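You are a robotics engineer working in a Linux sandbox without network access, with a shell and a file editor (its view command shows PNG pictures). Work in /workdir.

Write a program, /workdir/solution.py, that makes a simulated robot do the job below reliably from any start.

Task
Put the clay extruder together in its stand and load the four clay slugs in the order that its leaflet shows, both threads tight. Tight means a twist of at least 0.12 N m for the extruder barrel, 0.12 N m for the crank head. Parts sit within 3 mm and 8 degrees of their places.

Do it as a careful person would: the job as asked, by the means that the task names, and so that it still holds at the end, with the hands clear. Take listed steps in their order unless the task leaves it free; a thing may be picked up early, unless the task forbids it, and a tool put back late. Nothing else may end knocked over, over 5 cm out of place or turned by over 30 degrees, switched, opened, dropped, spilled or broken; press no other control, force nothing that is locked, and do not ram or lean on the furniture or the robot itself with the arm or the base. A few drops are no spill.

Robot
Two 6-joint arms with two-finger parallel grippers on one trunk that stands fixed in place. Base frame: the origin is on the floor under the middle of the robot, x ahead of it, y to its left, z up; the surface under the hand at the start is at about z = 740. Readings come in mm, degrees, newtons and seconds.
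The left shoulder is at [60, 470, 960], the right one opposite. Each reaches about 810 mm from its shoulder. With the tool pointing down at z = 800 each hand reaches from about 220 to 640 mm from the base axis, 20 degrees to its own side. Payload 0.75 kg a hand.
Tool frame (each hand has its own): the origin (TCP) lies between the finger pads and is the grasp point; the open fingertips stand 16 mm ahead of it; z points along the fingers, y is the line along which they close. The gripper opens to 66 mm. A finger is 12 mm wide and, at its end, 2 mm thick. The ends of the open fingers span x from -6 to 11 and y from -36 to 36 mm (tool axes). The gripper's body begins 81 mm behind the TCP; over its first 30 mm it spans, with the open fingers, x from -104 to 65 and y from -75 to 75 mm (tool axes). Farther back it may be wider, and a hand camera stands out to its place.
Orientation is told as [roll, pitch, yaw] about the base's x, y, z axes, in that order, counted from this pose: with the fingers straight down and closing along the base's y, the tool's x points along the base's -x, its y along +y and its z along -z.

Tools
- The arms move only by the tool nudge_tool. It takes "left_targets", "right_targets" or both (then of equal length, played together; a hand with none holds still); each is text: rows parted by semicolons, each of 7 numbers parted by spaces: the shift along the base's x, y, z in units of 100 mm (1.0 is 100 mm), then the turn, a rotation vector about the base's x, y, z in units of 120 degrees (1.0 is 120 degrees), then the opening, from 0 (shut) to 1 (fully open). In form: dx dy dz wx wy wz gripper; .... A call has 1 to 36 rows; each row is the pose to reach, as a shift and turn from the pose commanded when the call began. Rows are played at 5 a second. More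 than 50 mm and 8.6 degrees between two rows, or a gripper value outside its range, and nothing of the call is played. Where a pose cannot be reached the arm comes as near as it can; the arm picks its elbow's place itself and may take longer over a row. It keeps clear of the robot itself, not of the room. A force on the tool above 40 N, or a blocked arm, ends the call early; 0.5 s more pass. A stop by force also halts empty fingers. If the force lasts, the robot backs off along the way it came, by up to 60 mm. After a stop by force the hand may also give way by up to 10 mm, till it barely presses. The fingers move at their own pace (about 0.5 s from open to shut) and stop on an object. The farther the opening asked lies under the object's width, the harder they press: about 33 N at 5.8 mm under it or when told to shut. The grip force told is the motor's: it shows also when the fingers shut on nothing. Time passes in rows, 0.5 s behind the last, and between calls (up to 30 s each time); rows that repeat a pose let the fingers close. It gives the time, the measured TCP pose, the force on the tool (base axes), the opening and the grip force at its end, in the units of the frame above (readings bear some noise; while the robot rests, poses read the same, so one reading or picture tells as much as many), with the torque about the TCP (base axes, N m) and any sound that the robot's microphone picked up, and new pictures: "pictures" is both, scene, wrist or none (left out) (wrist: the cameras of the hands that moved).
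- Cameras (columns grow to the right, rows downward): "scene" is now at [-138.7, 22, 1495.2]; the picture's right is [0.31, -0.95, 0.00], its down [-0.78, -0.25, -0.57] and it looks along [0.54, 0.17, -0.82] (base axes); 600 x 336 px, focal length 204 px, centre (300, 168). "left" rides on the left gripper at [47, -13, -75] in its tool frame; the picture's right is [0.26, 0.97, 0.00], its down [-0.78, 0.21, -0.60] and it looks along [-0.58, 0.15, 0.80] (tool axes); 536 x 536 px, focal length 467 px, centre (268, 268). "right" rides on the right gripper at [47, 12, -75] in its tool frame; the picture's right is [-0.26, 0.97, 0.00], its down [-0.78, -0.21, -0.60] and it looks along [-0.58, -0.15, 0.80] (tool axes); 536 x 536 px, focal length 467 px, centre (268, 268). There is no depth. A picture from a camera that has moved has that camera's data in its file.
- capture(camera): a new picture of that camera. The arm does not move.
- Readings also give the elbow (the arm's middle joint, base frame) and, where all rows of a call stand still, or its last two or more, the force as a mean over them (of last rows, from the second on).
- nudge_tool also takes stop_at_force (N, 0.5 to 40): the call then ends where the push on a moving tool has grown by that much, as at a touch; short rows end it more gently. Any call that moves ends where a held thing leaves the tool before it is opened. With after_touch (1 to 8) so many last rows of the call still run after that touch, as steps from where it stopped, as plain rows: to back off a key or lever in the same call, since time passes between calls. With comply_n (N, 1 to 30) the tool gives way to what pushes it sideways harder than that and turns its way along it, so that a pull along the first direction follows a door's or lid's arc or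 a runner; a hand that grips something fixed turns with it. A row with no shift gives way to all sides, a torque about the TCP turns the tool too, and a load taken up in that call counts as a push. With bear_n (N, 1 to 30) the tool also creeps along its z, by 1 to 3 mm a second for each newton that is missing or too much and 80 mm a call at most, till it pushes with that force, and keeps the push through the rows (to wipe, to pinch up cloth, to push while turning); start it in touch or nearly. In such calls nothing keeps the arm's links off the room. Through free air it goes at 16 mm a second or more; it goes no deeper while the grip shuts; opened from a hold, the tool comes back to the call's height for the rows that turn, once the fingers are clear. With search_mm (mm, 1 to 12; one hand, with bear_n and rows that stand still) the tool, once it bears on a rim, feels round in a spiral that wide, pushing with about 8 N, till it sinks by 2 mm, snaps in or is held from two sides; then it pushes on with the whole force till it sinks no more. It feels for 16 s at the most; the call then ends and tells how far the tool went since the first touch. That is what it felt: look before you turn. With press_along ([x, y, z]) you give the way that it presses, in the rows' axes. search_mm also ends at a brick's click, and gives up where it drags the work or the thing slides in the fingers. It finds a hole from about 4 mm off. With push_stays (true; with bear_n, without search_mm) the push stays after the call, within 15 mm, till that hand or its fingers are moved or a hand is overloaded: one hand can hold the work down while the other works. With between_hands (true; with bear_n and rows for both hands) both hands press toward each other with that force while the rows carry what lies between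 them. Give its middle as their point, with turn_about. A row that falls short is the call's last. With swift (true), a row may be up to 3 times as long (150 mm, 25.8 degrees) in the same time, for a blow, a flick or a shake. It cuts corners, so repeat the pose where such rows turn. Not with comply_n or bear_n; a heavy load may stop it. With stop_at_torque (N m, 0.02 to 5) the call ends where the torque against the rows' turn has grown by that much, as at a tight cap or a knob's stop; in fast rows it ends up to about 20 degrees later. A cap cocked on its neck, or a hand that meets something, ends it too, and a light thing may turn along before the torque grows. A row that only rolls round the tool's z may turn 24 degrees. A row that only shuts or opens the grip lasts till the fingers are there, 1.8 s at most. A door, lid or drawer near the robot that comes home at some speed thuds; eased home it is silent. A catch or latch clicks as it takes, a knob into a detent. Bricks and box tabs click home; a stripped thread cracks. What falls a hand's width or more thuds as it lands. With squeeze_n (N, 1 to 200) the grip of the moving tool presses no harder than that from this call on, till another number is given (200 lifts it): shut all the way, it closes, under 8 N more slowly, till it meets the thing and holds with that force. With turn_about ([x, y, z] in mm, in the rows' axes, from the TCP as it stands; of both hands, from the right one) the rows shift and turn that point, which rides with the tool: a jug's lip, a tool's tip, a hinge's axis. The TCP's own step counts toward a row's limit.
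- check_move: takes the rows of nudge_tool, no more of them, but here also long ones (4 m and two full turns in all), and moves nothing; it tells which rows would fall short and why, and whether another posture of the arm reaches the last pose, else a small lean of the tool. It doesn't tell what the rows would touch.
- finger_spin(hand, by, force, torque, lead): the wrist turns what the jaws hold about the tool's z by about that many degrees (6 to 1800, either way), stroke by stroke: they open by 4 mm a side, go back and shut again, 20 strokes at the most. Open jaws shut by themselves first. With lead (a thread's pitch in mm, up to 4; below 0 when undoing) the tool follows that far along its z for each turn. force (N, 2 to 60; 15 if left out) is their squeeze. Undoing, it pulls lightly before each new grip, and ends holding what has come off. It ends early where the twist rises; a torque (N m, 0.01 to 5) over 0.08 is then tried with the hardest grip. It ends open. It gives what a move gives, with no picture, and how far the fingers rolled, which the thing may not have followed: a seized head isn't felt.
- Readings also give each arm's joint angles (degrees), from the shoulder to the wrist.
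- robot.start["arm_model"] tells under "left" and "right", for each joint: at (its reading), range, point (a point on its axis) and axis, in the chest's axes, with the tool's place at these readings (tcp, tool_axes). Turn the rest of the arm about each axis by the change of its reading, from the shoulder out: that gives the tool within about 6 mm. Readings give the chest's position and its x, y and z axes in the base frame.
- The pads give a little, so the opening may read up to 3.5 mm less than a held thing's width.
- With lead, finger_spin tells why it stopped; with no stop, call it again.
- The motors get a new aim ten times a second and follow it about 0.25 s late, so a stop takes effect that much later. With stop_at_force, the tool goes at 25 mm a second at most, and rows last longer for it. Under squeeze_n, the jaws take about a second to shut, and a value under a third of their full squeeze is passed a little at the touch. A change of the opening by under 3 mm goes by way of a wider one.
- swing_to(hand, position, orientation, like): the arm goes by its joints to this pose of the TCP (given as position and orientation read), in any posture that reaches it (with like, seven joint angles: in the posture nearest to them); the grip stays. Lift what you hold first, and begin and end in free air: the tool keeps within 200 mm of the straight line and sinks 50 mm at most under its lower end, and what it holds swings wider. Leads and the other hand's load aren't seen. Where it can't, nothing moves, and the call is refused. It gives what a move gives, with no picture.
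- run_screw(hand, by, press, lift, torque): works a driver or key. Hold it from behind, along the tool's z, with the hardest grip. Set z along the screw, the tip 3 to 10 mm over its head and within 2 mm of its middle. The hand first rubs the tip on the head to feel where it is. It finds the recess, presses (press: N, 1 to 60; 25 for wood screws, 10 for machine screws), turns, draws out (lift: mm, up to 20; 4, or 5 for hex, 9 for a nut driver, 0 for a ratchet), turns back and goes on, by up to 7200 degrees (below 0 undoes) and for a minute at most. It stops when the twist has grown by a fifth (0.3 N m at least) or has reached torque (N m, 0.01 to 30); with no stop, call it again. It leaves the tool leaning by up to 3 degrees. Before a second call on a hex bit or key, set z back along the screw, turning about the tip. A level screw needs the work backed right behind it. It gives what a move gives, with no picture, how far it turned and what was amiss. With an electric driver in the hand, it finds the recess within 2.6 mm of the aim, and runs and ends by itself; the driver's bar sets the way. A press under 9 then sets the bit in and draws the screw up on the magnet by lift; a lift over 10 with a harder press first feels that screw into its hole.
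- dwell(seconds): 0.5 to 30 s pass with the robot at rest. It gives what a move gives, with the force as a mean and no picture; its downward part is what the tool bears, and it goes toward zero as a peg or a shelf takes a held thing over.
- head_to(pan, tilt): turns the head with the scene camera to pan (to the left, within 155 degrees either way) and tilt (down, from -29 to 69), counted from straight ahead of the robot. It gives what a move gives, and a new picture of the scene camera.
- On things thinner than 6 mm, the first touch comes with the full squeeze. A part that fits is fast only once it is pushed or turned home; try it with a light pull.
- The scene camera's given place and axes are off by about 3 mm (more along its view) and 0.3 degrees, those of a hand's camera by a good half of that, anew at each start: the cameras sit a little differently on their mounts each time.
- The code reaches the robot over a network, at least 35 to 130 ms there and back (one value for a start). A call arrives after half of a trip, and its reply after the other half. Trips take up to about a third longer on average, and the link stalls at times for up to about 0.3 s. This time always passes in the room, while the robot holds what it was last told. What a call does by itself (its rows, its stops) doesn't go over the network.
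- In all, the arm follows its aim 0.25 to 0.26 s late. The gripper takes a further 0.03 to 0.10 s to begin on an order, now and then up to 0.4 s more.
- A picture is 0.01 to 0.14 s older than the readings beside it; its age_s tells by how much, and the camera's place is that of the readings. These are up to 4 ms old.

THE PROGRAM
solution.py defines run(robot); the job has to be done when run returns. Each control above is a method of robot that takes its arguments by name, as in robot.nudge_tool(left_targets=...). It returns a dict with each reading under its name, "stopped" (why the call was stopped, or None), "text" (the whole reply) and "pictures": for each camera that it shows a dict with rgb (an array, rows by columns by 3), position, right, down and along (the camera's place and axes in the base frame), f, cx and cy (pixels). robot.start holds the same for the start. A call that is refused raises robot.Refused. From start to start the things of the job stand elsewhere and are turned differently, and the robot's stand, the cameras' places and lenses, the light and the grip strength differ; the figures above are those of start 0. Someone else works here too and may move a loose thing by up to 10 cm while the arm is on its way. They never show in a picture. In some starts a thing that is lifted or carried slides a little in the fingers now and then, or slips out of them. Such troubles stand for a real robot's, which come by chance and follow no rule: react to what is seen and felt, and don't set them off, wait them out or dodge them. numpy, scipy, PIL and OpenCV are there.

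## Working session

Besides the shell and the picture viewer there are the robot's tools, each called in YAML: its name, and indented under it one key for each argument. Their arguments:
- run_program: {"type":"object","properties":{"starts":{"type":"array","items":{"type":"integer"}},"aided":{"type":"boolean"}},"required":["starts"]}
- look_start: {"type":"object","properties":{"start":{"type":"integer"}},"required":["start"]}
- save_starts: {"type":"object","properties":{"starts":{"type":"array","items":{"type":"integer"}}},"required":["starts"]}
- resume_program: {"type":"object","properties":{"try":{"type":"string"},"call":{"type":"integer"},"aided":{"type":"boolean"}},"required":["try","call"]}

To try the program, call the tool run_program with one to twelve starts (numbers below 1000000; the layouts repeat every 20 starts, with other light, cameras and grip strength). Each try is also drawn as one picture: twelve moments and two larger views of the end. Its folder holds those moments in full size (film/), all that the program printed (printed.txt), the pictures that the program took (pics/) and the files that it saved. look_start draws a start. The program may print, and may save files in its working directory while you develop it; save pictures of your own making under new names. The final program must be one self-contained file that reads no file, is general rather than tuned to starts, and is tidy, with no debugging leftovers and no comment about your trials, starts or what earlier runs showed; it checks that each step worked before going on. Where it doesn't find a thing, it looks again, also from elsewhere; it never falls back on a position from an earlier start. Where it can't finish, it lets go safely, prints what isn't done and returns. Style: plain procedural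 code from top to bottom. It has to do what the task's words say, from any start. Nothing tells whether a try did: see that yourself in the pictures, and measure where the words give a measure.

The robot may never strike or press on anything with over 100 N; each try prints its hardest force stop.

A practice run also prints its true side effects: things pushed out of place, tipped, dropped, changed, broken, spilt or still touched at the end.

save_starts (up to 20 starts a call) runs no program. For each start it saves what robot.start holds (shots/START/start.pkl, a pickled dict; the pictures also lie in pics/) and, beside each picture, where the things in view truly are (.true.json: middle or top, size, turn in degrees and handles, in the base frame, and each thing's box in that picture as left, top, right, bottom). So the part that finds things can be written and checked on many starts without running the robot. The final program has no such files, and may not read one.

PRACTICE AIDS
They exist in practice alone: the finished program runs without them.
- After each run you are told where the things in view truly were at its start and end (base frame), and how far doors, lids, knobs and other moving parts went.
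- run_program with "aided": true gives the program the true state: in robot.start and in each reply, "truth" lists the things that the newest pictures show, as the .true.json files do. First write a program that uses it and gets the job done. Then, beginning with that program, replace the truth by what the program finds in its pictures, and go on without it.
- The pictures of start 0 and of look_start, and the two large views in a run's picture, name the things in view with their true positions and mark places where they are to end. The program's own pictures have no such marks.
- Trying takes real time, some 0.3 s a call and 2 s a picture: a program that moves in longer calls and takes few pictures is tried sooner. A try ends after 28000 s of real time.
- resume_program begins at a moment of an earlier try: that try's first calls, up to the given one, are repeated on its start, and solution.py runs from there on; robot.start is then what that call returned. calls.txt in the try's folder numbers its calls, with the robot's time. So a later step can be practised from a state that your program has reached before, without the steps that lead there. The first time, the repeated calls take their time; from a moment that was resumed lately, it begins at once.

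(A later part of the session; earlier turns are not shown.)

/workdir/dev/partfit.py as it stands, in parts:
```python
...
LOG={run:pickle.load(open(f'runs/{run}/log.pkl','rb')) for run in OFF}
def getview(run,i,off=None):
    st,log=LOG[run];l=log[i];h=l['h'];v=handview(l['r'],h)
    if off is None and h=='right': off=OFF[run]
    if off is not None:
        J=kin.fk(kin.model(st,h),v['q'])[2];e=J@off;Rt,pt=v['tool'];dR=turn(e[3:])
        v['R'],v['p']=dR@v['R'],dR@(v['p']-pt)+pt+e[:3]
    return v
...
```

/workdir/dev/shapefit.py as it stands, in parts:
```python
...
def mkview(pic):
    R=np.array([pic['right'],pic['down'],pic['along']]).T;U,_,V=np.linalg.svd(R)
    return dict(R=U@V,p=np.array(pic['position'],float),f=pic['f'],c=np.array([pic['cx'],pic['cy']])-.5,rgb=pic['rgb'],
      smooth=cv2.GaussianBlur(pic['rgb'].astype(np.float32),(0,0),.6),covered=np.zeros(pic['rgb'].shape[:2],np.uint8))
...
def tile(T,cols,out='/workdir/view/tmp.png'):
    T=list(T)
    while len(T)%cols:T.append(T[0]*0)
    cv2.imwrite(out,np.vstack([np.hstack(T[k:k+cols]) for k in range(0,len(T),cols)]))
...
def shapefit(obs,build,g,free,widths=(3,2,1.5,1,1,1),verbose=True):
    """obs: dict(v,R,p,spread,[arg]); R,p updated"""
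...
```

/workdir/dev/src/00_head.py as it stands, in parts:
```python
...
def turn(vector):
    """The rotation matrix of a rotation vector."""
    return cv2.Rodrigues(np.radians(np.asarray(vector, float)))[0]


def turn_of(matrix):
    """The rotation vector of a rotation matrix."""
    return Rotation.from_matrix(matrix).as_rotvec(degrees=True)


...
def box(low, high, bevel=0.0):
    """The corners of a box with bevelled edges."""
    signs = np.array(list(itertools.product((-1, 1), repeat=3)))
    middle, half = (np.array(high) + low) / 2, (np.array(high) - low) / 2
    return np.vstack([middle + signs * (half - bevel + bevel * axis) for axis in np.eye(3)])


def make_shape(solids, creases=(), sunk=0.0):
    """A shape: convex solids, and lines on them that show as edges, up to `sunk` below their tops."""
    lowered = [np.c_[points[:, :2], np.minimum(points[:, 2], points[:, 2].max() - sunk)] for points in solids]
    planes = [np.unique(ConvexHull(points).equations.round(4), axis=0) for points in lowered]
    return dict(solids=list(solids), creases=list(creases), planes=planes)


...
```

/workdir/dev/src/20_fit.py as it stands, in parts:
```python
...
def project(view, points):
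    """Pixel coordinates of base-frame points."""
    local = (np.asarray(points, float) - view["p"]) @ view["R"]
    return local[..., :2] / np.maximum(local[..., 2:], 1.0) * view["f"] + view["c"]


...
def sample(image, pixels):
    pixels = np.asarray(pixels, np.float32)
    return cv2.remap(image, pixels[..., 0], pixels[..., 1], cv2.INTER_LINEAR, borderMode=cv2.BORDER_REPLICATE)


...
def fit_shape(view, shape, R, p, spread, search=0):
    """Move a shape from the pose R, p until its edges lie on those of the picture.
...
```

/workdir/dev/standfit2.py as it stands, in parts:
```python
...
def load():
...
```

run_program:
  starts: [2,3,7,12,16,18]

```text
start 2: the program ran to its end; ended at 8 s after 4 calls; force stops 0; side effects: none; picture: runs/007_start2/film.png
truly, at the start (base frame, mm): extruder nozzle middle [534.0, 231.0, 749.0], turned -48.0 degrees; die disc middle [573.0, -113.0, 757.0], turned -110.0 degrees; purple clay slug middle [424.0, 252.0, 747.0], turned -28.0 degrees; white clay slug middle [453.0, 204.0, 747.0], turned -113.0 degrees; pink clay slug middle [302.0, 240.0, 747.0], turned -122.0 degrees; black clay slug middle [385.0, 292.0, 747.0], turned 3.0 degrees; brass piston middle [413.0, -71.0, 748.0], turned 168.0 degrees; extruder barrel middle [351.0, -195.0, 783.0], turned 142.0 degrees; crank head middle [350.0, 110.0, 779.0], turned -121.0 degrees; label middle [443.0, 423.0, 802.0], turned -90.0 degrees; label stand middle [445.0, 423.0, 771.0], turned -90.0 degrees; extruder stand middle [475.0, 85.0, 765.0], turned -90.0 degrees; pink mailer right inner wall middle [393.0, 513.0, 741.0], turned to -0.0 degrees (shut 90.0, open 0.0); die rest middle [573.0, -113.0, 747.0], turned -110.0 degrees; pink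 mailer right wall top middle [393.0, 544.0, 741.0], turned to -0.0 degrees (shut 90.0, open 0.0); small daisy stone middle [380.0, -282.0, 745.0], turned -70.0 degrees
truly, at the end (base frame, mm): extruder nozzle middle [534.0, 231.0, 749.0], turned -48.0 degrees; purple clay slug middle [424.0, 252.0, 747.0], turned -28.0 degrees; white clay slug middle [453.0, 204.0, 747.0], turned -113.0 degrees; pink clay slug middle [302.0, 240.0, 747.0], turned -122.0 degrees; black clay slug middle [385.0, 292.0, 747.0], turned 3.0 degrees; brass piston middle [413.0, -71.0, 748.0], turned 168.0 degrees; extruder barrel middle [351.0, -195.0, 783.0], turned 142.0 degrees; crank head middle [350.0, 110.0, 779.0], turned -121.0 degrees; label middle [443.0, 423.0, 802.0], turned -90.0 degrees; label stand middle [445.0, 423.0, 771.0], turned -90.0 degrees; pink mailer right inner wall middle [393.0, 513.0, 741.0], turned to -0.0 degrees (shut 90.0, open 0.0); brass necklace middle [444.0, -440.0, 753.0], turned -90.0 degrees; pink mailer right wall top middle [393.0, 544.0, 741.0], turned to -0.0 degrees (shut 90.0, open 0.0); pink mailer right front ear middle [315.0, 584.0, 741.0], turned to -0.0 degrees (shut 90.0, open 0.0); setting pad middle [445.0, -440.0, 745.0], turned -90.0 degrees; pink mailer right outer wall middle [393.0, 575.0, 741.0], turned to -0.0 degrees (shut 90.0, open 0.0)
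truly, parts that move: pink mailer right inner wall turns from 90 (shut) to 0 (open) degrees: -0 at the start, -0 to -0 on the way, -0 at the end; pink mailer right wall top turns from 90 (shut) to 0 (open) degrees: -0 at the start, -0 to -0 on the way, -0 at the end; pink mailer right front ear turns from 90 (shut) to 0 (open) degrees: -0 at the start, -0 to -0 on the way, -0 at the end; pink mailer right outer wall turns from 90 (shut) to 0 (open) degrees: -0 at the start, -0 to -0 on the way, -0 at the end
7.541443824768066 1797883243.202888

start 3: the program ran to its end; ended at 8 s after 4 calls; force stops 0; side effects: none; picture: runs/007_start3/film.png
truly, at the start (base frame, mm): extruder nozzle middle [605.0, -53.0, 749.0], turned 104.0 degrees; die disc middle [402.0, -212.0, 757.0], turned -95.0 degrees; white clay slug middle [615.0, 21.0, 747.0], turned -88.0 degrees; brass piston middle [526.0, 121.0, 748.0], turned 21.0 degrees; extruder barrel middle [384.0, 6.0, 783.0], turned -38.0 degrees; crank head middle [456.0, 142.0, 779.0], turned 147.0 degrees; label middle [443.0, 323.0, 802.0], turned -90.0 degrees; die rest middle [402.0, -212.0, 747.0], turned -95.0 degrees; label stand middle [445.0, 323.0, 771.0], turned -90.0 degrees; extruder stand middle [475.0, -15.0, 765.0], turned -90.0 degrees; pink mailer right inner wall middle [393.0, 413.0, 741.0], turned to -0.0 degrees (shut 90.0, open 0.0); oval teal stone middle [415.0, -335.0, 745.0], turned -90.0 degrees; pink mailer right wall top middle [393.0, 444.0, 741.0], turned to -0.0 degrees (shut 90.0, open 0.0); small daisy stone middle [380.0, -382.0, 745.0], turned -70.0 degrees; pink mailer right outer wall middle [393.0, 475.0, 741.0], turned to -0.0 degrees (shut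 90.0, open 0.0); purple teardrop stone middle [448.0, -384.0, 745.0], turned -115.0 degrees
truly, at the end (base frame, mm): extruder nozzle middle [605.0, -53.0, 749.0], turned 104.0 degrees; die disc middle [402.0, -212.0, 757.0], turned -95.0 degrees; brass piston middle [526.0, 121.0, 748.0], turned 21.0 degrees; extruder barrel middle [384.0, 6.0, 783.0], turned -38.0 degrees; crank head middle [456.0, 142.0, 779.0], turned 147.0 degrees; pink mailer right front ear middle [315.0, 484.0, 741.0], turned to -0.0 degrees (shut 90.0, open 0.0); pink mailer right outer wall middle [393.0, 475.0, 741.0], turned to -0.0 degrees (shut 90.0, open 0.0); label middle [443.0, 323.0, 802.0], turned -90.0 degrees; pink mailer right inner wall middle [393.0, 413.0, 741.0], turned to -0.0 degrees (shut 90.0, open 0.0); small daisy stone middle [380.0, -382.0, 745.0], turned -70.0 degrees; brass necklace middle [444.0, -540.0, 753.0], turned -90.0 degrees; pink mailer front wall middle [313.0, 585.0, 741.0], turned to 0.0 degrees (shut 90.0, open 0.0); pink mailer middle [393.0, 585.0, 741.0], turned -90.0 degrees; setting pad middle [445.0, -540.0, 745.0], turned -90.0 degrees; purple teardrop stone middle [448.0, -384.0, 745.0], turned -115.0 degrees; pink mailer right back ear middle [471.0, 484.0, 741.0], turned to 0.0 degrees (shut 90.0, open 0.0)
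truly, parts that move: pink mailer right inner wall turns from 90 (shut) to 0 (open) degrees: -0 at the start, -0 to -0 on the way, -0 at the end; pink mailer right wall top turns from 90 (shut) to 0 (open) degrees: -0 at the start, -0 to -0 on the way, -0 at the end; pink mailer right outer wall turns from 90 (shut) to 0 (open) degrees: -0 at the start, -0 to -0 on the way, -0 at the end; pink mailer right front ear turns from 90 (shut) to 0 (open) degrees: -0 at the start, -0 to -0 on the way, -0 at the end; pink mailer front wall turns from 90 (shut) to 0 (open) degrees: 0 at the start, 0 to 0 on the way, 0 at the end; pink mailer right back ear turns from 90 (shut) to 0 (open) degrees: 0 at the start, 0 to 0 on the way, 0 at the end
7.995079040527344 1797883223.1704652

start 7: the program ran to its end; ended at 9 s after 4 calls; force stops 0; side effects: none; picture: runs/007_start7/film.png
truly, at the start (base frame, mm): extruder nozzle middle [298.0, 185.0, 749.0], turned -57.0 degrees; die disc middle [392.0, -37.0, 757.0], turned -73.0 degrees; purple clay slug middle [444.0, 245.0, 747.0], turned 59.0 degrees; white clay slug middle [278.0, 128.0, 747.0], turned 168.0 degrees; pink clay slug middle [453.0, 19.0, 747.0], turned 71.0 degrees; black clay slug middle [559.0, 335.0, 747.0], turned 52.0 degrees; brass piston middle [248.0, 49.0, 748.0], turned 59.0 degrees; extruder barrel middle [489.0, -67.0, 783.0], turned -6.0 degrees; crank head middle [516.0, 269.0, 779.0], turned -70.0 degrees; die rest middle [392.0, -37.0, 747.0], turned -73.0 degrees; extruder stand middle [425.0, 135.0, 765.0], turned -90.0 degrees; oval teal stone middle [365.0, -185.0, 745.0], turned -90.0 degrees; round yellow stone middle [430.0, -185.0, 745.0], turned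 -105.0 degrees; small daisy stone middle [330.0, -232.0, 745.0], turned -70.0 degrees; purple teardrop stone middle [398.0, -234.0, 745.0], turned -115.0 degrees; label middle [393.0, 473.0, 802.0], turned -90.0 degrees
truly, at the end (base frame, mm): extruder nozzle middle [298.0, 185.0, 749.0], turned -57.0 degrees; die disc middle [392.0, -37.0, 757.0], turned -73.0 degrees; purple clay slug middle [444.0, 245.0, 747.0], turned 59.0 degrees; white clay slug middle [278.0, 128.0, 747.0], turned 168.0 degrees; pink clay slug middle [453.0, 19.0, 747.0], turned 71.0 degrees; black clay slug middle [559.0, 335.0, 747.0], turned 52.0 degrees; brass piston middle [248.0, 49.0, 748.0], turned 59.0 degrees; extruder barrel middle [489.0, -67.0, 783.0], turned -6.0 degrees; crank head middle [516.0, 269.0, 779.0], turned -70.0 degrees; label middle [393.0, 473.0, 802.0], turned -90.0 degrees; label stand middle [395.0, 473.0, 771.0], turned -90.0 degrees; brass necklace middle [394.0, -390.0, 753.0], turned -90.0 degrees; pink mailer right inner wall middle [343.0, 563.0, 741.0], turned to -0.0 degrees (shut 90.0, open 0.0); setting pad middle [395.0, -390.0, 745.0], turned -90.0 degrees; pink mailer right wall top middle [343.0, 594.0, 741.0], turned to -0.0 degrees (shut 90.0, open 0.0); pink mailer right outer wall middle [343.0, 625.0, 741.0], turned to -0.0 degrees (shut 90.0, open 0.0)
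truly, parts that move: pink mailer right inner wall turns from 90 (shut) to 0 (open) degrees: -0 at the start, -0 to -0 on the way, -0 at the end; pink mailer right outer wall turns from 90 (shut) to 0 (open) degrees: -0 at the start, -0 to -0 on the way, -0 at the end; pink mailer right front ear turns from 90 (shut) to 0 (open) degrees: -0 at the start, -0 to -0 on the way, -0 at the end; pink mailer right wall top turns from 90 (shut) to 0 (open) degrees: -0 at the start, -0 to -0 on the way, -0 at the end
9.0970299243927 1797883225.0584857

start 12: the program ran to its end; ended at 7 s after 4 calls; force stops 0; side effects: none; picture: runs/007_start12/film.png
truly, at the start (base frame, mm): extruder nozzle middle [445.0, -150.0, 749.0], turned 69.0 degrees; pink clay slug middle [359.0, -28.0, 747.0], turned -175.0 degrees; brass piston middle [455.0, -61.0, 748.0], turned -90.0 degrees; extruder barrel middle [464.0, -3.0, 783.0], turned 84.0 degrees; crank head middle [377.0, 257.0, 779.0], turned -127.0 degrees; label middle [343.0, 423.0, 802.0], turned -90.0 degrees; label stand middle [345.0, 423.0, 771.0], turned -90.0 degrees; die rest middle [274.0, -54.0, 747.0], turned -81.0 degrees; extruder stand middle [375.0, 85.0, 765.0], turned -90.0 degrees; oval teal stone middle [315.0, -235.0, 745.0], turned -90.0 degrees; round yellow stone middle [380.0, -235.0, 745.0], turned -105.0 degrees; purple teardrop stone middle [348.0, -284.0, 745.0], turned -115.0 degrees; small daisy stone middle [280.0, -282.0, 745.0], turned -70.0 degrees; square pink stone middle [415.0, -282.0, 745.0], turned -80.0 degrees; extruder leaflet middle [619.0, 68.0, 873.0], turned -90.0 degrees; pink mailer right inner wall middle [293.0, 513.0, 741.0], turned to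 -0.0 degrees (shut 90.0, open 0.0)
truly, at the end (base frame, mm): extruder nozzle middle [445.0, -150.0, 749.0], turned 69.0 degrees; extruder barrel middle [464.0, -3.0, 783.0], turned 84.0 degrees; crank head middle [377.0, 257.0, 779.0], turned -127.0 degrees; label middle [343.0, 423.0, 802.0], turned -90.0 degrees; label stand middle [345.0, 423.0, 771.0], turned -90.0 degrees; brass necklace middle [344.0, -440.0, 753.0], turned -90.0 degrees; setting pad middle [345.0, -440.0, 745.0], turned -90.0 degrees; pink mailer right inner wall middle [293.0, 513.0, 741.0], turned to -0.0 degrees (shut 90.0, open 0.0); pink mailer right outer wall middle [293.0, 575.0, 741.0], turned to -0.0 degrees (shut 90.0, open 0.0); pink mailer right back ear middle [371.0, 584.0, 741.0], turned to 0.0 degrees (shut 90.0, open 0.0); pink mailer right front ear middle [215.0, 584.0, 741.0], turned to -0.0 degrees (shut 90.0, open 0.0); pink mailer right lid wing middle [453.0, 591.0, 741.0], turned to 0.0 degrees (shut 90.0, open 0.0); small daisy stone middle [280.0, -282.0, 745.0], turned -70.0 degrees; necklace leaflet middle [614.0, -440.0, 873.0], turned -90.0 degrees; pink mailer middle [293.0, 685.0, 741.0], turned -90.0 degrees; pink mailer back wall middle [373.0, 685.0, 741.0], turned to -0.0 degrees (shut 90.0, open 0.0)
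truly, parts that move: pink mailer right inner wall turns from 90 (shut) to 0 (open) degrees: -0 at the start, -0 to -0 on the way, -0 at the end; pink mailer right outer wall turns from 90 (shut) to 0 (open) degrees: -0 at the start, -0 to -0 on the way, -0 at the end; pink mailer right back ear turns from 90 (shut) to 0 (open) degrees: 0 at the start, 0 to 0 on the way, 0 at the end; pink mailer right front ear turns from 90 (shut) to 0 (open) degrees: -0 at the start, -0 to -0 on the way, -0 at the end; pink mailer right lid wing turns from 90 (shut) to 0 (open) degrees: 0 at the start, 0 to 0 on the way, 0 at the end; pink mailer back wall turns from 90 (shut) to 0 (open) degrees: -0 at the start, -0 to -0 on the way, -0 at the end
6.78364372253418 1797883244.647365

start 16: the program ran to its end; ended at 8 s after 4 calls; force stops 0; side effects: none; picture: runs/007_start16/film.png
truly, at the start (base frame, mm): extruder nozzle middle [572.0, -33.0, 749.0], turned -39.0 degrees; die disc middle [519.0, -127.0, 757.0], turned -109.0 degrees; purple clay slug middle [577.0, 53.0, 747.0], turned 28.0 degrees; pink clay slug middle [337.0, 83.0, 747.0], turned 157.0 degrees; black clay slug middle [580.0, 99.0, 747.0], turned -19.0 degrees; brass piston middle [364.0, -148.0, 748.0], turned 114.0 degrees; extruder barrel middle [371.0, 21.0, 783.0], turned 95.0 degrees; crank head middle [369.0, 326.0, 779.0], turned -57.0 degrees; extruder stand middle [475.0, 85.0, 765.0], turned -90.0 degrees; label middle [443.0, 423.0, 802.0], turned -90.0 degrees; label stand middle [445.0, 423.0, 771.0], turned -90.0 degrees; oval teal stone middle [415.0, -235.0, 745.0], turned -90.0 degrees; die rest middle [519.0, -127.0, 747.0], turned -109.0 degrees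; extruder leaflet middle [736.0, 31.0, 873.0], turned -93.0 degrees; pink mailer right inner wall middle [393.0, 513.0, 741.0], turned to -0.0 degrees (shut 90.0, open 0.0); small daisy stone middle [380.0, -282.0, 745.0], turned -70.0 degrees
truly, at the end (base frame, mm): extruder nozzle middle [572.0, -33.0, 749.0], turned -39.0 degrees; black clay slug middle [580.0, 99.0, 747.0], turned -19.0 degrees; extruder barrel middle [371.0, 21.0, 783.0], turned 95.0 degrees; crank head middle [369.0, 326.0, 779.0], turned -57.0 degrees; label middle [443.0, 423.0, 802.0], turned -90.0 degrees; label stand middle [445.0, 423.0, 771.0], turned -90.0 degrees; pink mailer right inner wall middle [393.0, 513.0, 741.0], turned to -0.0 degrees (shut 90.0, open 0.0); brass necklace middle [444.0, -440.0, 753.0], turned -90.0 degrees; pink mailer right front ear middle [315.0, 584.0, 741.0], turned to -0.0 degrees (shut 90.0, open 0.0); pink mailer right outer wall middle [393.0, 575.0, 741.0], turned to -0.0 degrees (shut 90.0, open 0.0); setting pad middle [445.0, -440.0, 745.0], turned -90.0 degrees; pink mailer right back ear middle [471.0, 584.0, 741.0], turned to 0.0 degrees (shut 90.0, open 0.0); pink mailer front wall middle [313.0, 685.0, 741.0], turned to 0.0 degrees (shut 90.0, open 0.0); pink mailer middle [393.0, 685.0, 741.0], turned -90.0 degrees; pink mailer right lid wing middle [553.0, 591.0, 741.0], turned to 0.0 degrees (shut 90.0, open 0.0); pink mailer back wall middle [473.0, 685.0, 741.0], turned to -0.0 degrees (shut 90.0, open 0.0)
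truly, parts that move: pink mailer right inner wall turns from 90 (shut) to 0 (open) degrees: -0 at the start, -0 to -0 on the way, -0 at the end; pink mailer right front ear turns from 90 (shut) to 0 (open) degrees: -0 at the start, -0 to -0 on the way, -0 at the end; pink mailer right outer wall turns from 90 (shut) to 0 (open) degrees: -0 at the start, -0 to -0 on the way, -0 at the end; pink mailer right back ear turns from 90 (shut) to 0 (open) degrees: 0 at the start, 0 to 0 on the way, 0 at the end; pink mailer front wall turns from 90 (shut) to 0 (open) degrees: 0 at the start, 0 to 0 on the way, 0 at the end; pink mailer right lid wing turns from 90 (shut) to 0 (open) degrees: 0 at the start, 0 to 0 on the way, 0 at the end; pink mailer back wall turns from 90 (shut) to 0 (open) degrees: -0 at the start, -0 to -0 on the way, -0 at the end
8.382664918899536 1797883225.2382247

start 18: the program ran to its end; ended at 8 s after 4 calls; force stops 0; side effects: none; picture: runs/007_start18/film.png
truly, at the start (base frame, mm): extruder nozzle middle [549.0, -183.0, 749.0], turned -124.0 degrees; die disc middle [606.0, -36.0, 757.0], turned -101.0 degrees; purple clay slug middle [370.0, -64.0, 747.0], turned 85.0 degrees; white clay slug middle [408.0, 191.0, 747.0], turned 56.0 degrees; black clay slug middle [499.0, 194.0, 747.0], turned -72.0 degrees; brass piston middle [361.0, -126.0, 748.0], turned -28.0 degrees; extruder barrel middle [395.0, -236.0, 783.0], turned 67.0 degrees; crank head middle [555.0, 225.0, 779.0], turned 19.0 degrees; extruder stand middle [475.0, 35.0, 765.0], turned -90.0 degrees; oval teal stone middle [415.0, -285.0, 745.0], turned -90.0 degrees; label middle [443.0, 373.0, 802.0], turned -90.0 degrees; small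 daisy stone middle [380.0, -332.0, 745.0], turned -70.0 degrees; round yellow stone middle [480.0, -285.0, 745.0], turned -105.0 degrees; label stand middle [445.0, 373.0, 771.0], turned -90.0 degrees; die rest middle [606.0, -36.0, 747.0], turned -101.0 degrees; square pink stone middle [515.0, -332.0, 745.0], turned -80.0 degrees
truly, at the end (base frame, mm): extruder nozzle middle [549.0, -183.0, 749.0], turned -124.0 degrees; die disc middle [606.0, -36.0, 757.0], turned -101.0 degrees; purple clay slug middle [370.0, -64.0, 747.0], turned 85.0 degrees; white clay slug middle [408.0, 191.0, 747.0], turned 56.0 degrees; black clay slug middle [499.0, 194.0, 747.0], turned -72.0 degrees; extruder barrel middle [395.0, -236.0, 783.0], turned 67.0 degrees; crank head middle [555.0, 225.0, 779.0], turned 19.0 degrees; label middle [443.0, 373.0, 802.0], turned -90.0 degrees; pink mailer right inner wall middle [393.0, 463.0, 741.0], turned to -0.0 degrees (shut 90.0, open 0.0); pink mailer right front ear middle [315.0, 534.0, 741.0], turned to -0.0 degrees (shut 90.0, open 0.0); brass necklace middle [444.0, -490.0, 753.0], turned -90.0 degrees; pink mailer right outer wall middle [393.0, 525.0, 741.0], turned to -0.0 degrees (shut 90.0, open 0.0); setting pad middle [445.0, -490.0, 745.0], turned -90.0 degrees; label stand middle [445.0, 373.0, 771.0], turned -90.0 degrees; small daisy stone middle [380.0, -332.0, 745.0], turned -70.0 degrees; pink mailer right back ear middle [471.0, 534.0, 741.0], turned to 0.0 degrees (shut 90.0, open 0.0)
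truly, parts that move: pink mailer right inner wall turns from 90 (shut) to 0 (open) degrees: -0 at the start, -0 to -0 on the way, -0 at the end; pink mailer right front ear turns from 90 (shut) to 0 (open) degrees: -0 at the start, -0 to -0 on the way, -0 at the end; pink mailer right outer wall turns from 90 (shut) to 0 (open) degrees: -0 at the start, -0 to -0 on the way, -0 at the end; pink mailer right back ear turns from 90 (shut) to 0 (open) degrees: 0 at the start, 0 to 0 on the way, 0 at the end; pink mailer front wall turns from 90 (shut) to 0 (open) degrees: 0 at the start, 0 to 0 on the way, 0 at the end
8.621299982070923 1797883224.8931847
```

```bash
cd /workdir; ls runs; cat runs/00[7-9]*/printed.txt runs/01*/printed.txt
```

```text
002_start1
003_start0
004_start0
005_start11
006_start0
007_start12
007_start16
007_start18
007_start2
007_start3
007_start7
6.78364372253418 1797883244.647365
8.382664918899536 1797883225.2382247
8.621299982070923 1797883224.8931847
7.541443824768066 1797883243.202888
7.995079040527344 1797883223.1704652
9.0970299243927 1797883225.0584857cat: 'runs/01*/printed.txt': No such file or directory
```

```bash
cd /workdir; python3 - <<'E'
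import pickle,cv2,numpy as np
T=[]
for s in (2,16):
    st,out=pickle.load(open(f'runs/007_start{s}/log.pkl','rb'))
    T.append(np.hstack([cv2.resize(o['pictures']['scene']['rgb'][...,::-1],None,fx=1.4,fy=1.4,interpolation=cv2.INTER_CUBIC) for o in out]))
cv2.imwrite('view/tmp.png',np.vstack(T))
E
```

```text
(no output)
```

View /workdir/view/tmp.png

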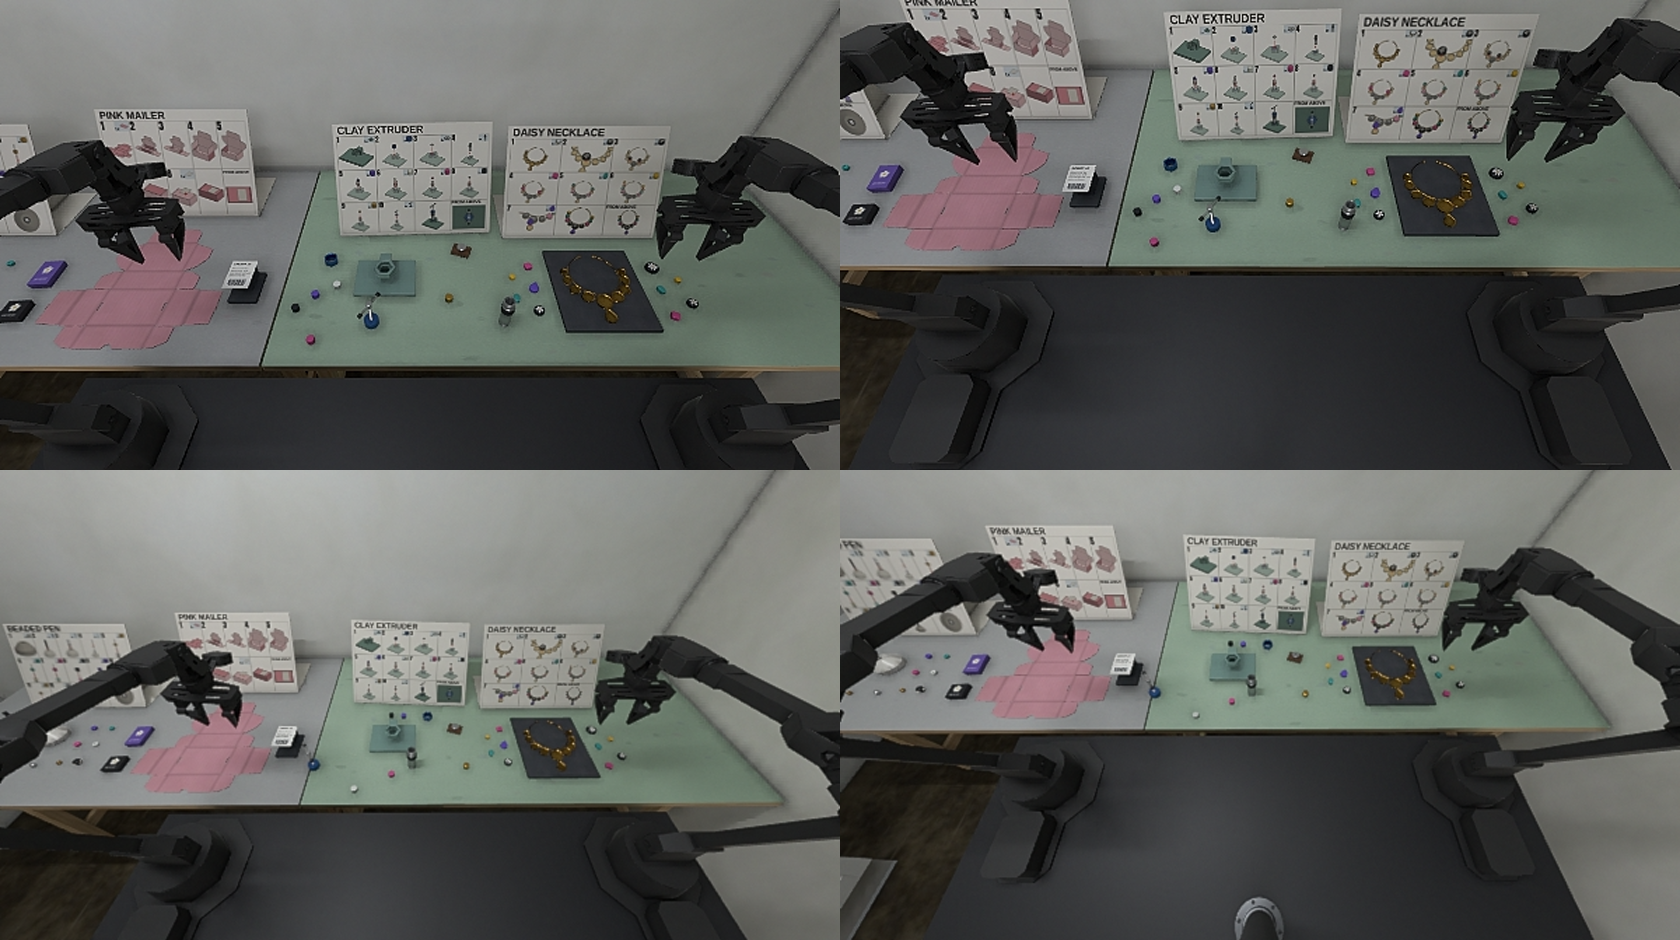

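```bash
cd /workdir; cat > dev/an7.py <<'E'
from partfit import *
def board(g):
    R=turn([0,g['lean'],0]);return make_shape([box([0,-g['w'],0],[2,g['w'],g['h']])@R.T+[0,0,g['z0']]])
g=dict(lean=20,w=210,h=280,z0=2);obs=[]
V=[(mkview(LOG['006_start0'][1][93]['r']['pictures']['scene']),[696,1],-93),(mkview(LOG['005_start11'][1][70]['r']['pictures']['scene']),[666,-114],-96)]
for s,c,y in((12,[619,68],-90),(16,[736,31],-93)):
    V.append((mkview(pickle.load(open(f'runs/007_start{s}/log.pkl','rb'))[1][1]['pictures']['scene']),c,y))
V+=[(getview('006_start0',i),[696,1],-93) for i in(87,82,75)]
for v,c,y in V:
    R=turn([0,0,y+90]);p=np.r_[c,740]+R@[-96,0,0];sp=np.array([4,4,3,.3,.3,.6])
    f=fit_shape(v,board(g),R,p,sp,5);obs.append(dict(v=v,R=f['R'],p=f['p'],spread=sp,R0=R,p0=p))
g=shapefit(obs,board,g,list(g),(3,2,1.5,1,1))
T=[]
for o in obs:
    print(o['p']-o['p0'],turn_of(o['R']@o['R0'].T))
    yy,hh=np.meshgrid(np.arange(220,-220,-.8),np.arange(290,-10,-.8));P=np.stack([0*yy,yy,hh],-1)@turn([0,g['lean'],0]).T+[0,0,g['z0']]
    im=sample(o['v']['rgb'],project(o['v'],P@o['R'].T+o['p']))[...,::-1].copy()
    for y in range(-200,201,50):cv2.putText(im,'|%d'%y,(int((220-y)/.8)-2,10),0,.35,(0,0,255))
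    for h in range(0,281,50):cv2.putText(im,'-%d'%h,(0,int((290-h)/.8)+3),0,.35,(0,0,255))
    T.append(im)
tile([T[k] for k in(0,1,3,4,5,6)],3)
E
python3 dev/an7.py
```

```text
{'lean': '24.77~0.78', 'w': '207.97~0.93', 'h': '277.64~1.33', 'z0': '7.06~1.76'} rms 0.54
[-2.49  4.75 -3.07] [-0.04 -0.02  0.18]
[ 2.46  8.64 -1.38] [-0.01  0.01  0.13]
[ 1.11  2.07 -0.52] [ 0.06 -0.   -0.12]
[ 1.26  4.72 -0.38] [ 0.02 -0.01  0.01]
[-14.34   2.31   9.12] [-0.45  0.03  1.12]
[-2.16 -2.36 -0.98] [-0.13  0.01  0.18]
[-2.3   0.11 -2.8 ] [-0.03  0.    0.06]
```

View /workdir/view/tmp.png

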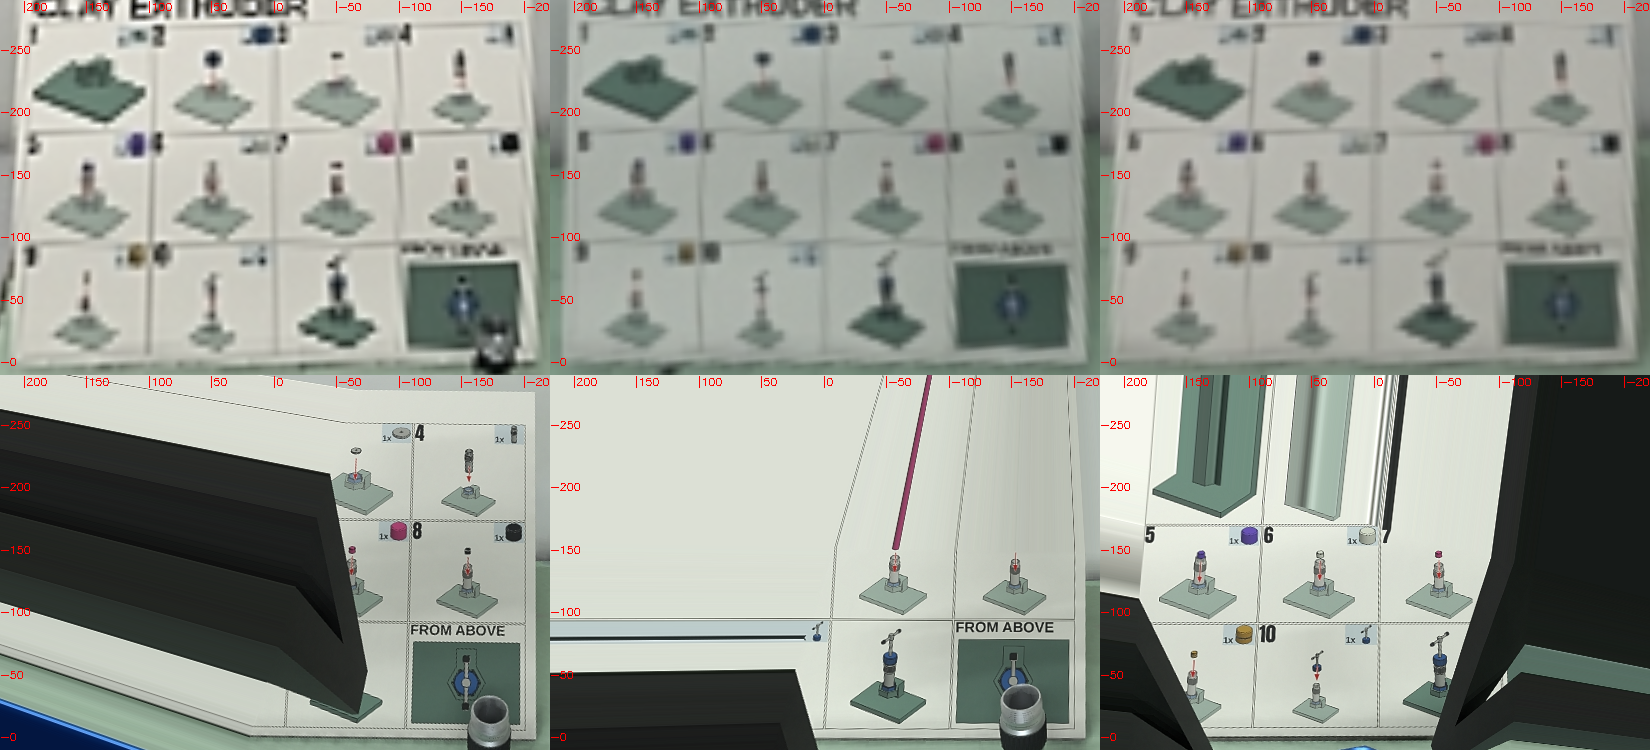

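```bash
cd /workdir; cat > dev/an7.py <<'E'
from partfit import *
# manual correspondences via rectified pictures of the earlier fit are avoided: fit lean by edges from several starts
def board(g):
    R=turn([0,g['lean'],0]);f=lambda pts:np.array([[0,y,h] for y,h in pts])@R.T+[0,0,2]
    return make_shape([box([0,-210,0],[1,210,g['h']])@R.T+[0,0,2]],[f([(g['a'],g['b']),(g['c'],g['b']),(g['c'],g['d']),(g['a'],g['d']),(g['a'],g['b'])])])
V=[(mkview(LOG['006_start0'][1][93]['r']['pictures']['scene']),[696,1],-93),(mkview(LOG['005_start11'][1][70]['r']['pictures']['scene']),[666,-114],-96)]
for s,c,y in((12,[619,68],-90),(16,[736,31],-93)):
    V.append((mkview(pickle.load(open(f'runs/007_start{s}/log.pkl','rb'))[1][1]['pictures']['scene']),c,y))
V+=[(getview('006_start0',i),[696,1],-93) for i in(87,82,75)]
for lean_ in(26,28,30,32):
  g=dict(lean=lean_,h=263/np.cos(np.radians(lean_)),a=-107,b=16,c=-196,d=83);obs=[]
  for v,c,y in V:
    R=turn([0,0,y+90]);p=np.r_[c,740]+R@[-96,0,0];sp=np.array([4,4,3,.3,.3,.6])
    f=fit_shape(v,board(g),R,p,sp,5);obs.append(dict(v=v,R=f['R'],p=f['p'],spread=sp,R0=R,p0=p,s=f['share']))
  print(lean_,np.array([o['s'] for o in obs]))
  g=shapefit(obs,board,g,list(g),(3,2,1.5,1,1))
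  if lean_==30: keep=g,obs
g,obs=keep;T=[]
for o in obs:
    print(o['p']-o['p0'],turn_of(o['R']@o['R0'].T))
    yy,hh=np.meshgrid(np.arange(220,-220,-.8),np.arange(320,-10,-.8));P=np.stack([0*yy,yy,hh],-1)@turn([0,g['lean'],0]).T+[0,0,2]
    im=sample(o['v']['rgb'],project(o['v'],P@o['R'].T+o['p']))[...,::-1].copy()
    for y in range(-200,201,50):cv2.putText(im,'|%d'%y,(int((220-y)/.8)-2,10),0,.35,(0,0,255))
    for h in range(0,301,50):cv2.putText(im,'-%d'%h,(0,int((320-h)/.8)+3),0,.35,(0,0,255))
    T.append(im)
tile([T[k] for k in(0,3,6)],3)
E
python3 dev/an7.py
```

```text
26 [0.87 0.9  0.89 0.89 0.8  0.76 0.92]
{'lean': '29.38~0.61', 'h': '300.08~1.00', 'a': '-105.75~0.46', 'b': '13.48~0.28', 'c': '-196.86~0.25', 'd': '80.67~0.49'} rms 0.41
28 [0.99 0.99 0.99 0.99 0.83 0.79 0.94]
{'lean': '29.49~0.61', 'h': '300.67~1.00', 'a': '-105.61~0.46', 'b': '13.49~0.28', 'c': '-196.84~0.25', 'd': '80.74~0.48'} rms 0.41
30 [0.99 1.   1.   1.   0.81 0.87 0.94]
{'lean': '29.66~0.61', 'h': '302.89~1.00', 'a': '-105.70~0.46', 'b': '14.97~0.29', 'c': '-196.83~0.25', 'd': '82.09~0.49'} rms 0.49
32 [0.98 0.97 0.99 0.98 0.88 0.87 0.96]
{'lean': '29.67~0.61', 'h': '302.90~1.00', 'a': '-105.70~0.46', 'b': '14.97~0.29', 'c': '-196.83~0.25', 'd': '82.09~0.49'} rms 0.49
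[-0.67  5.39 -0.02] [-0.05 -0.02  0.24]
[3.64 8.68 1.49] [ 0.04 -0.02 -0.03]
[1.54 3.05 2.1 ] [ 0.06 -0.03 -0.13]
[3.15 5.58 3.2 ] [ 0.02 -0.03  0.09]
[-1.91  1.26 -2.25] [-0.14 -0.07  0.22]
[-5.51 -0.54  0.96] [-0.08  0.17  0.48]
[ 0.77 -0.04  0.94] [-0.04  0.    0.07]
```

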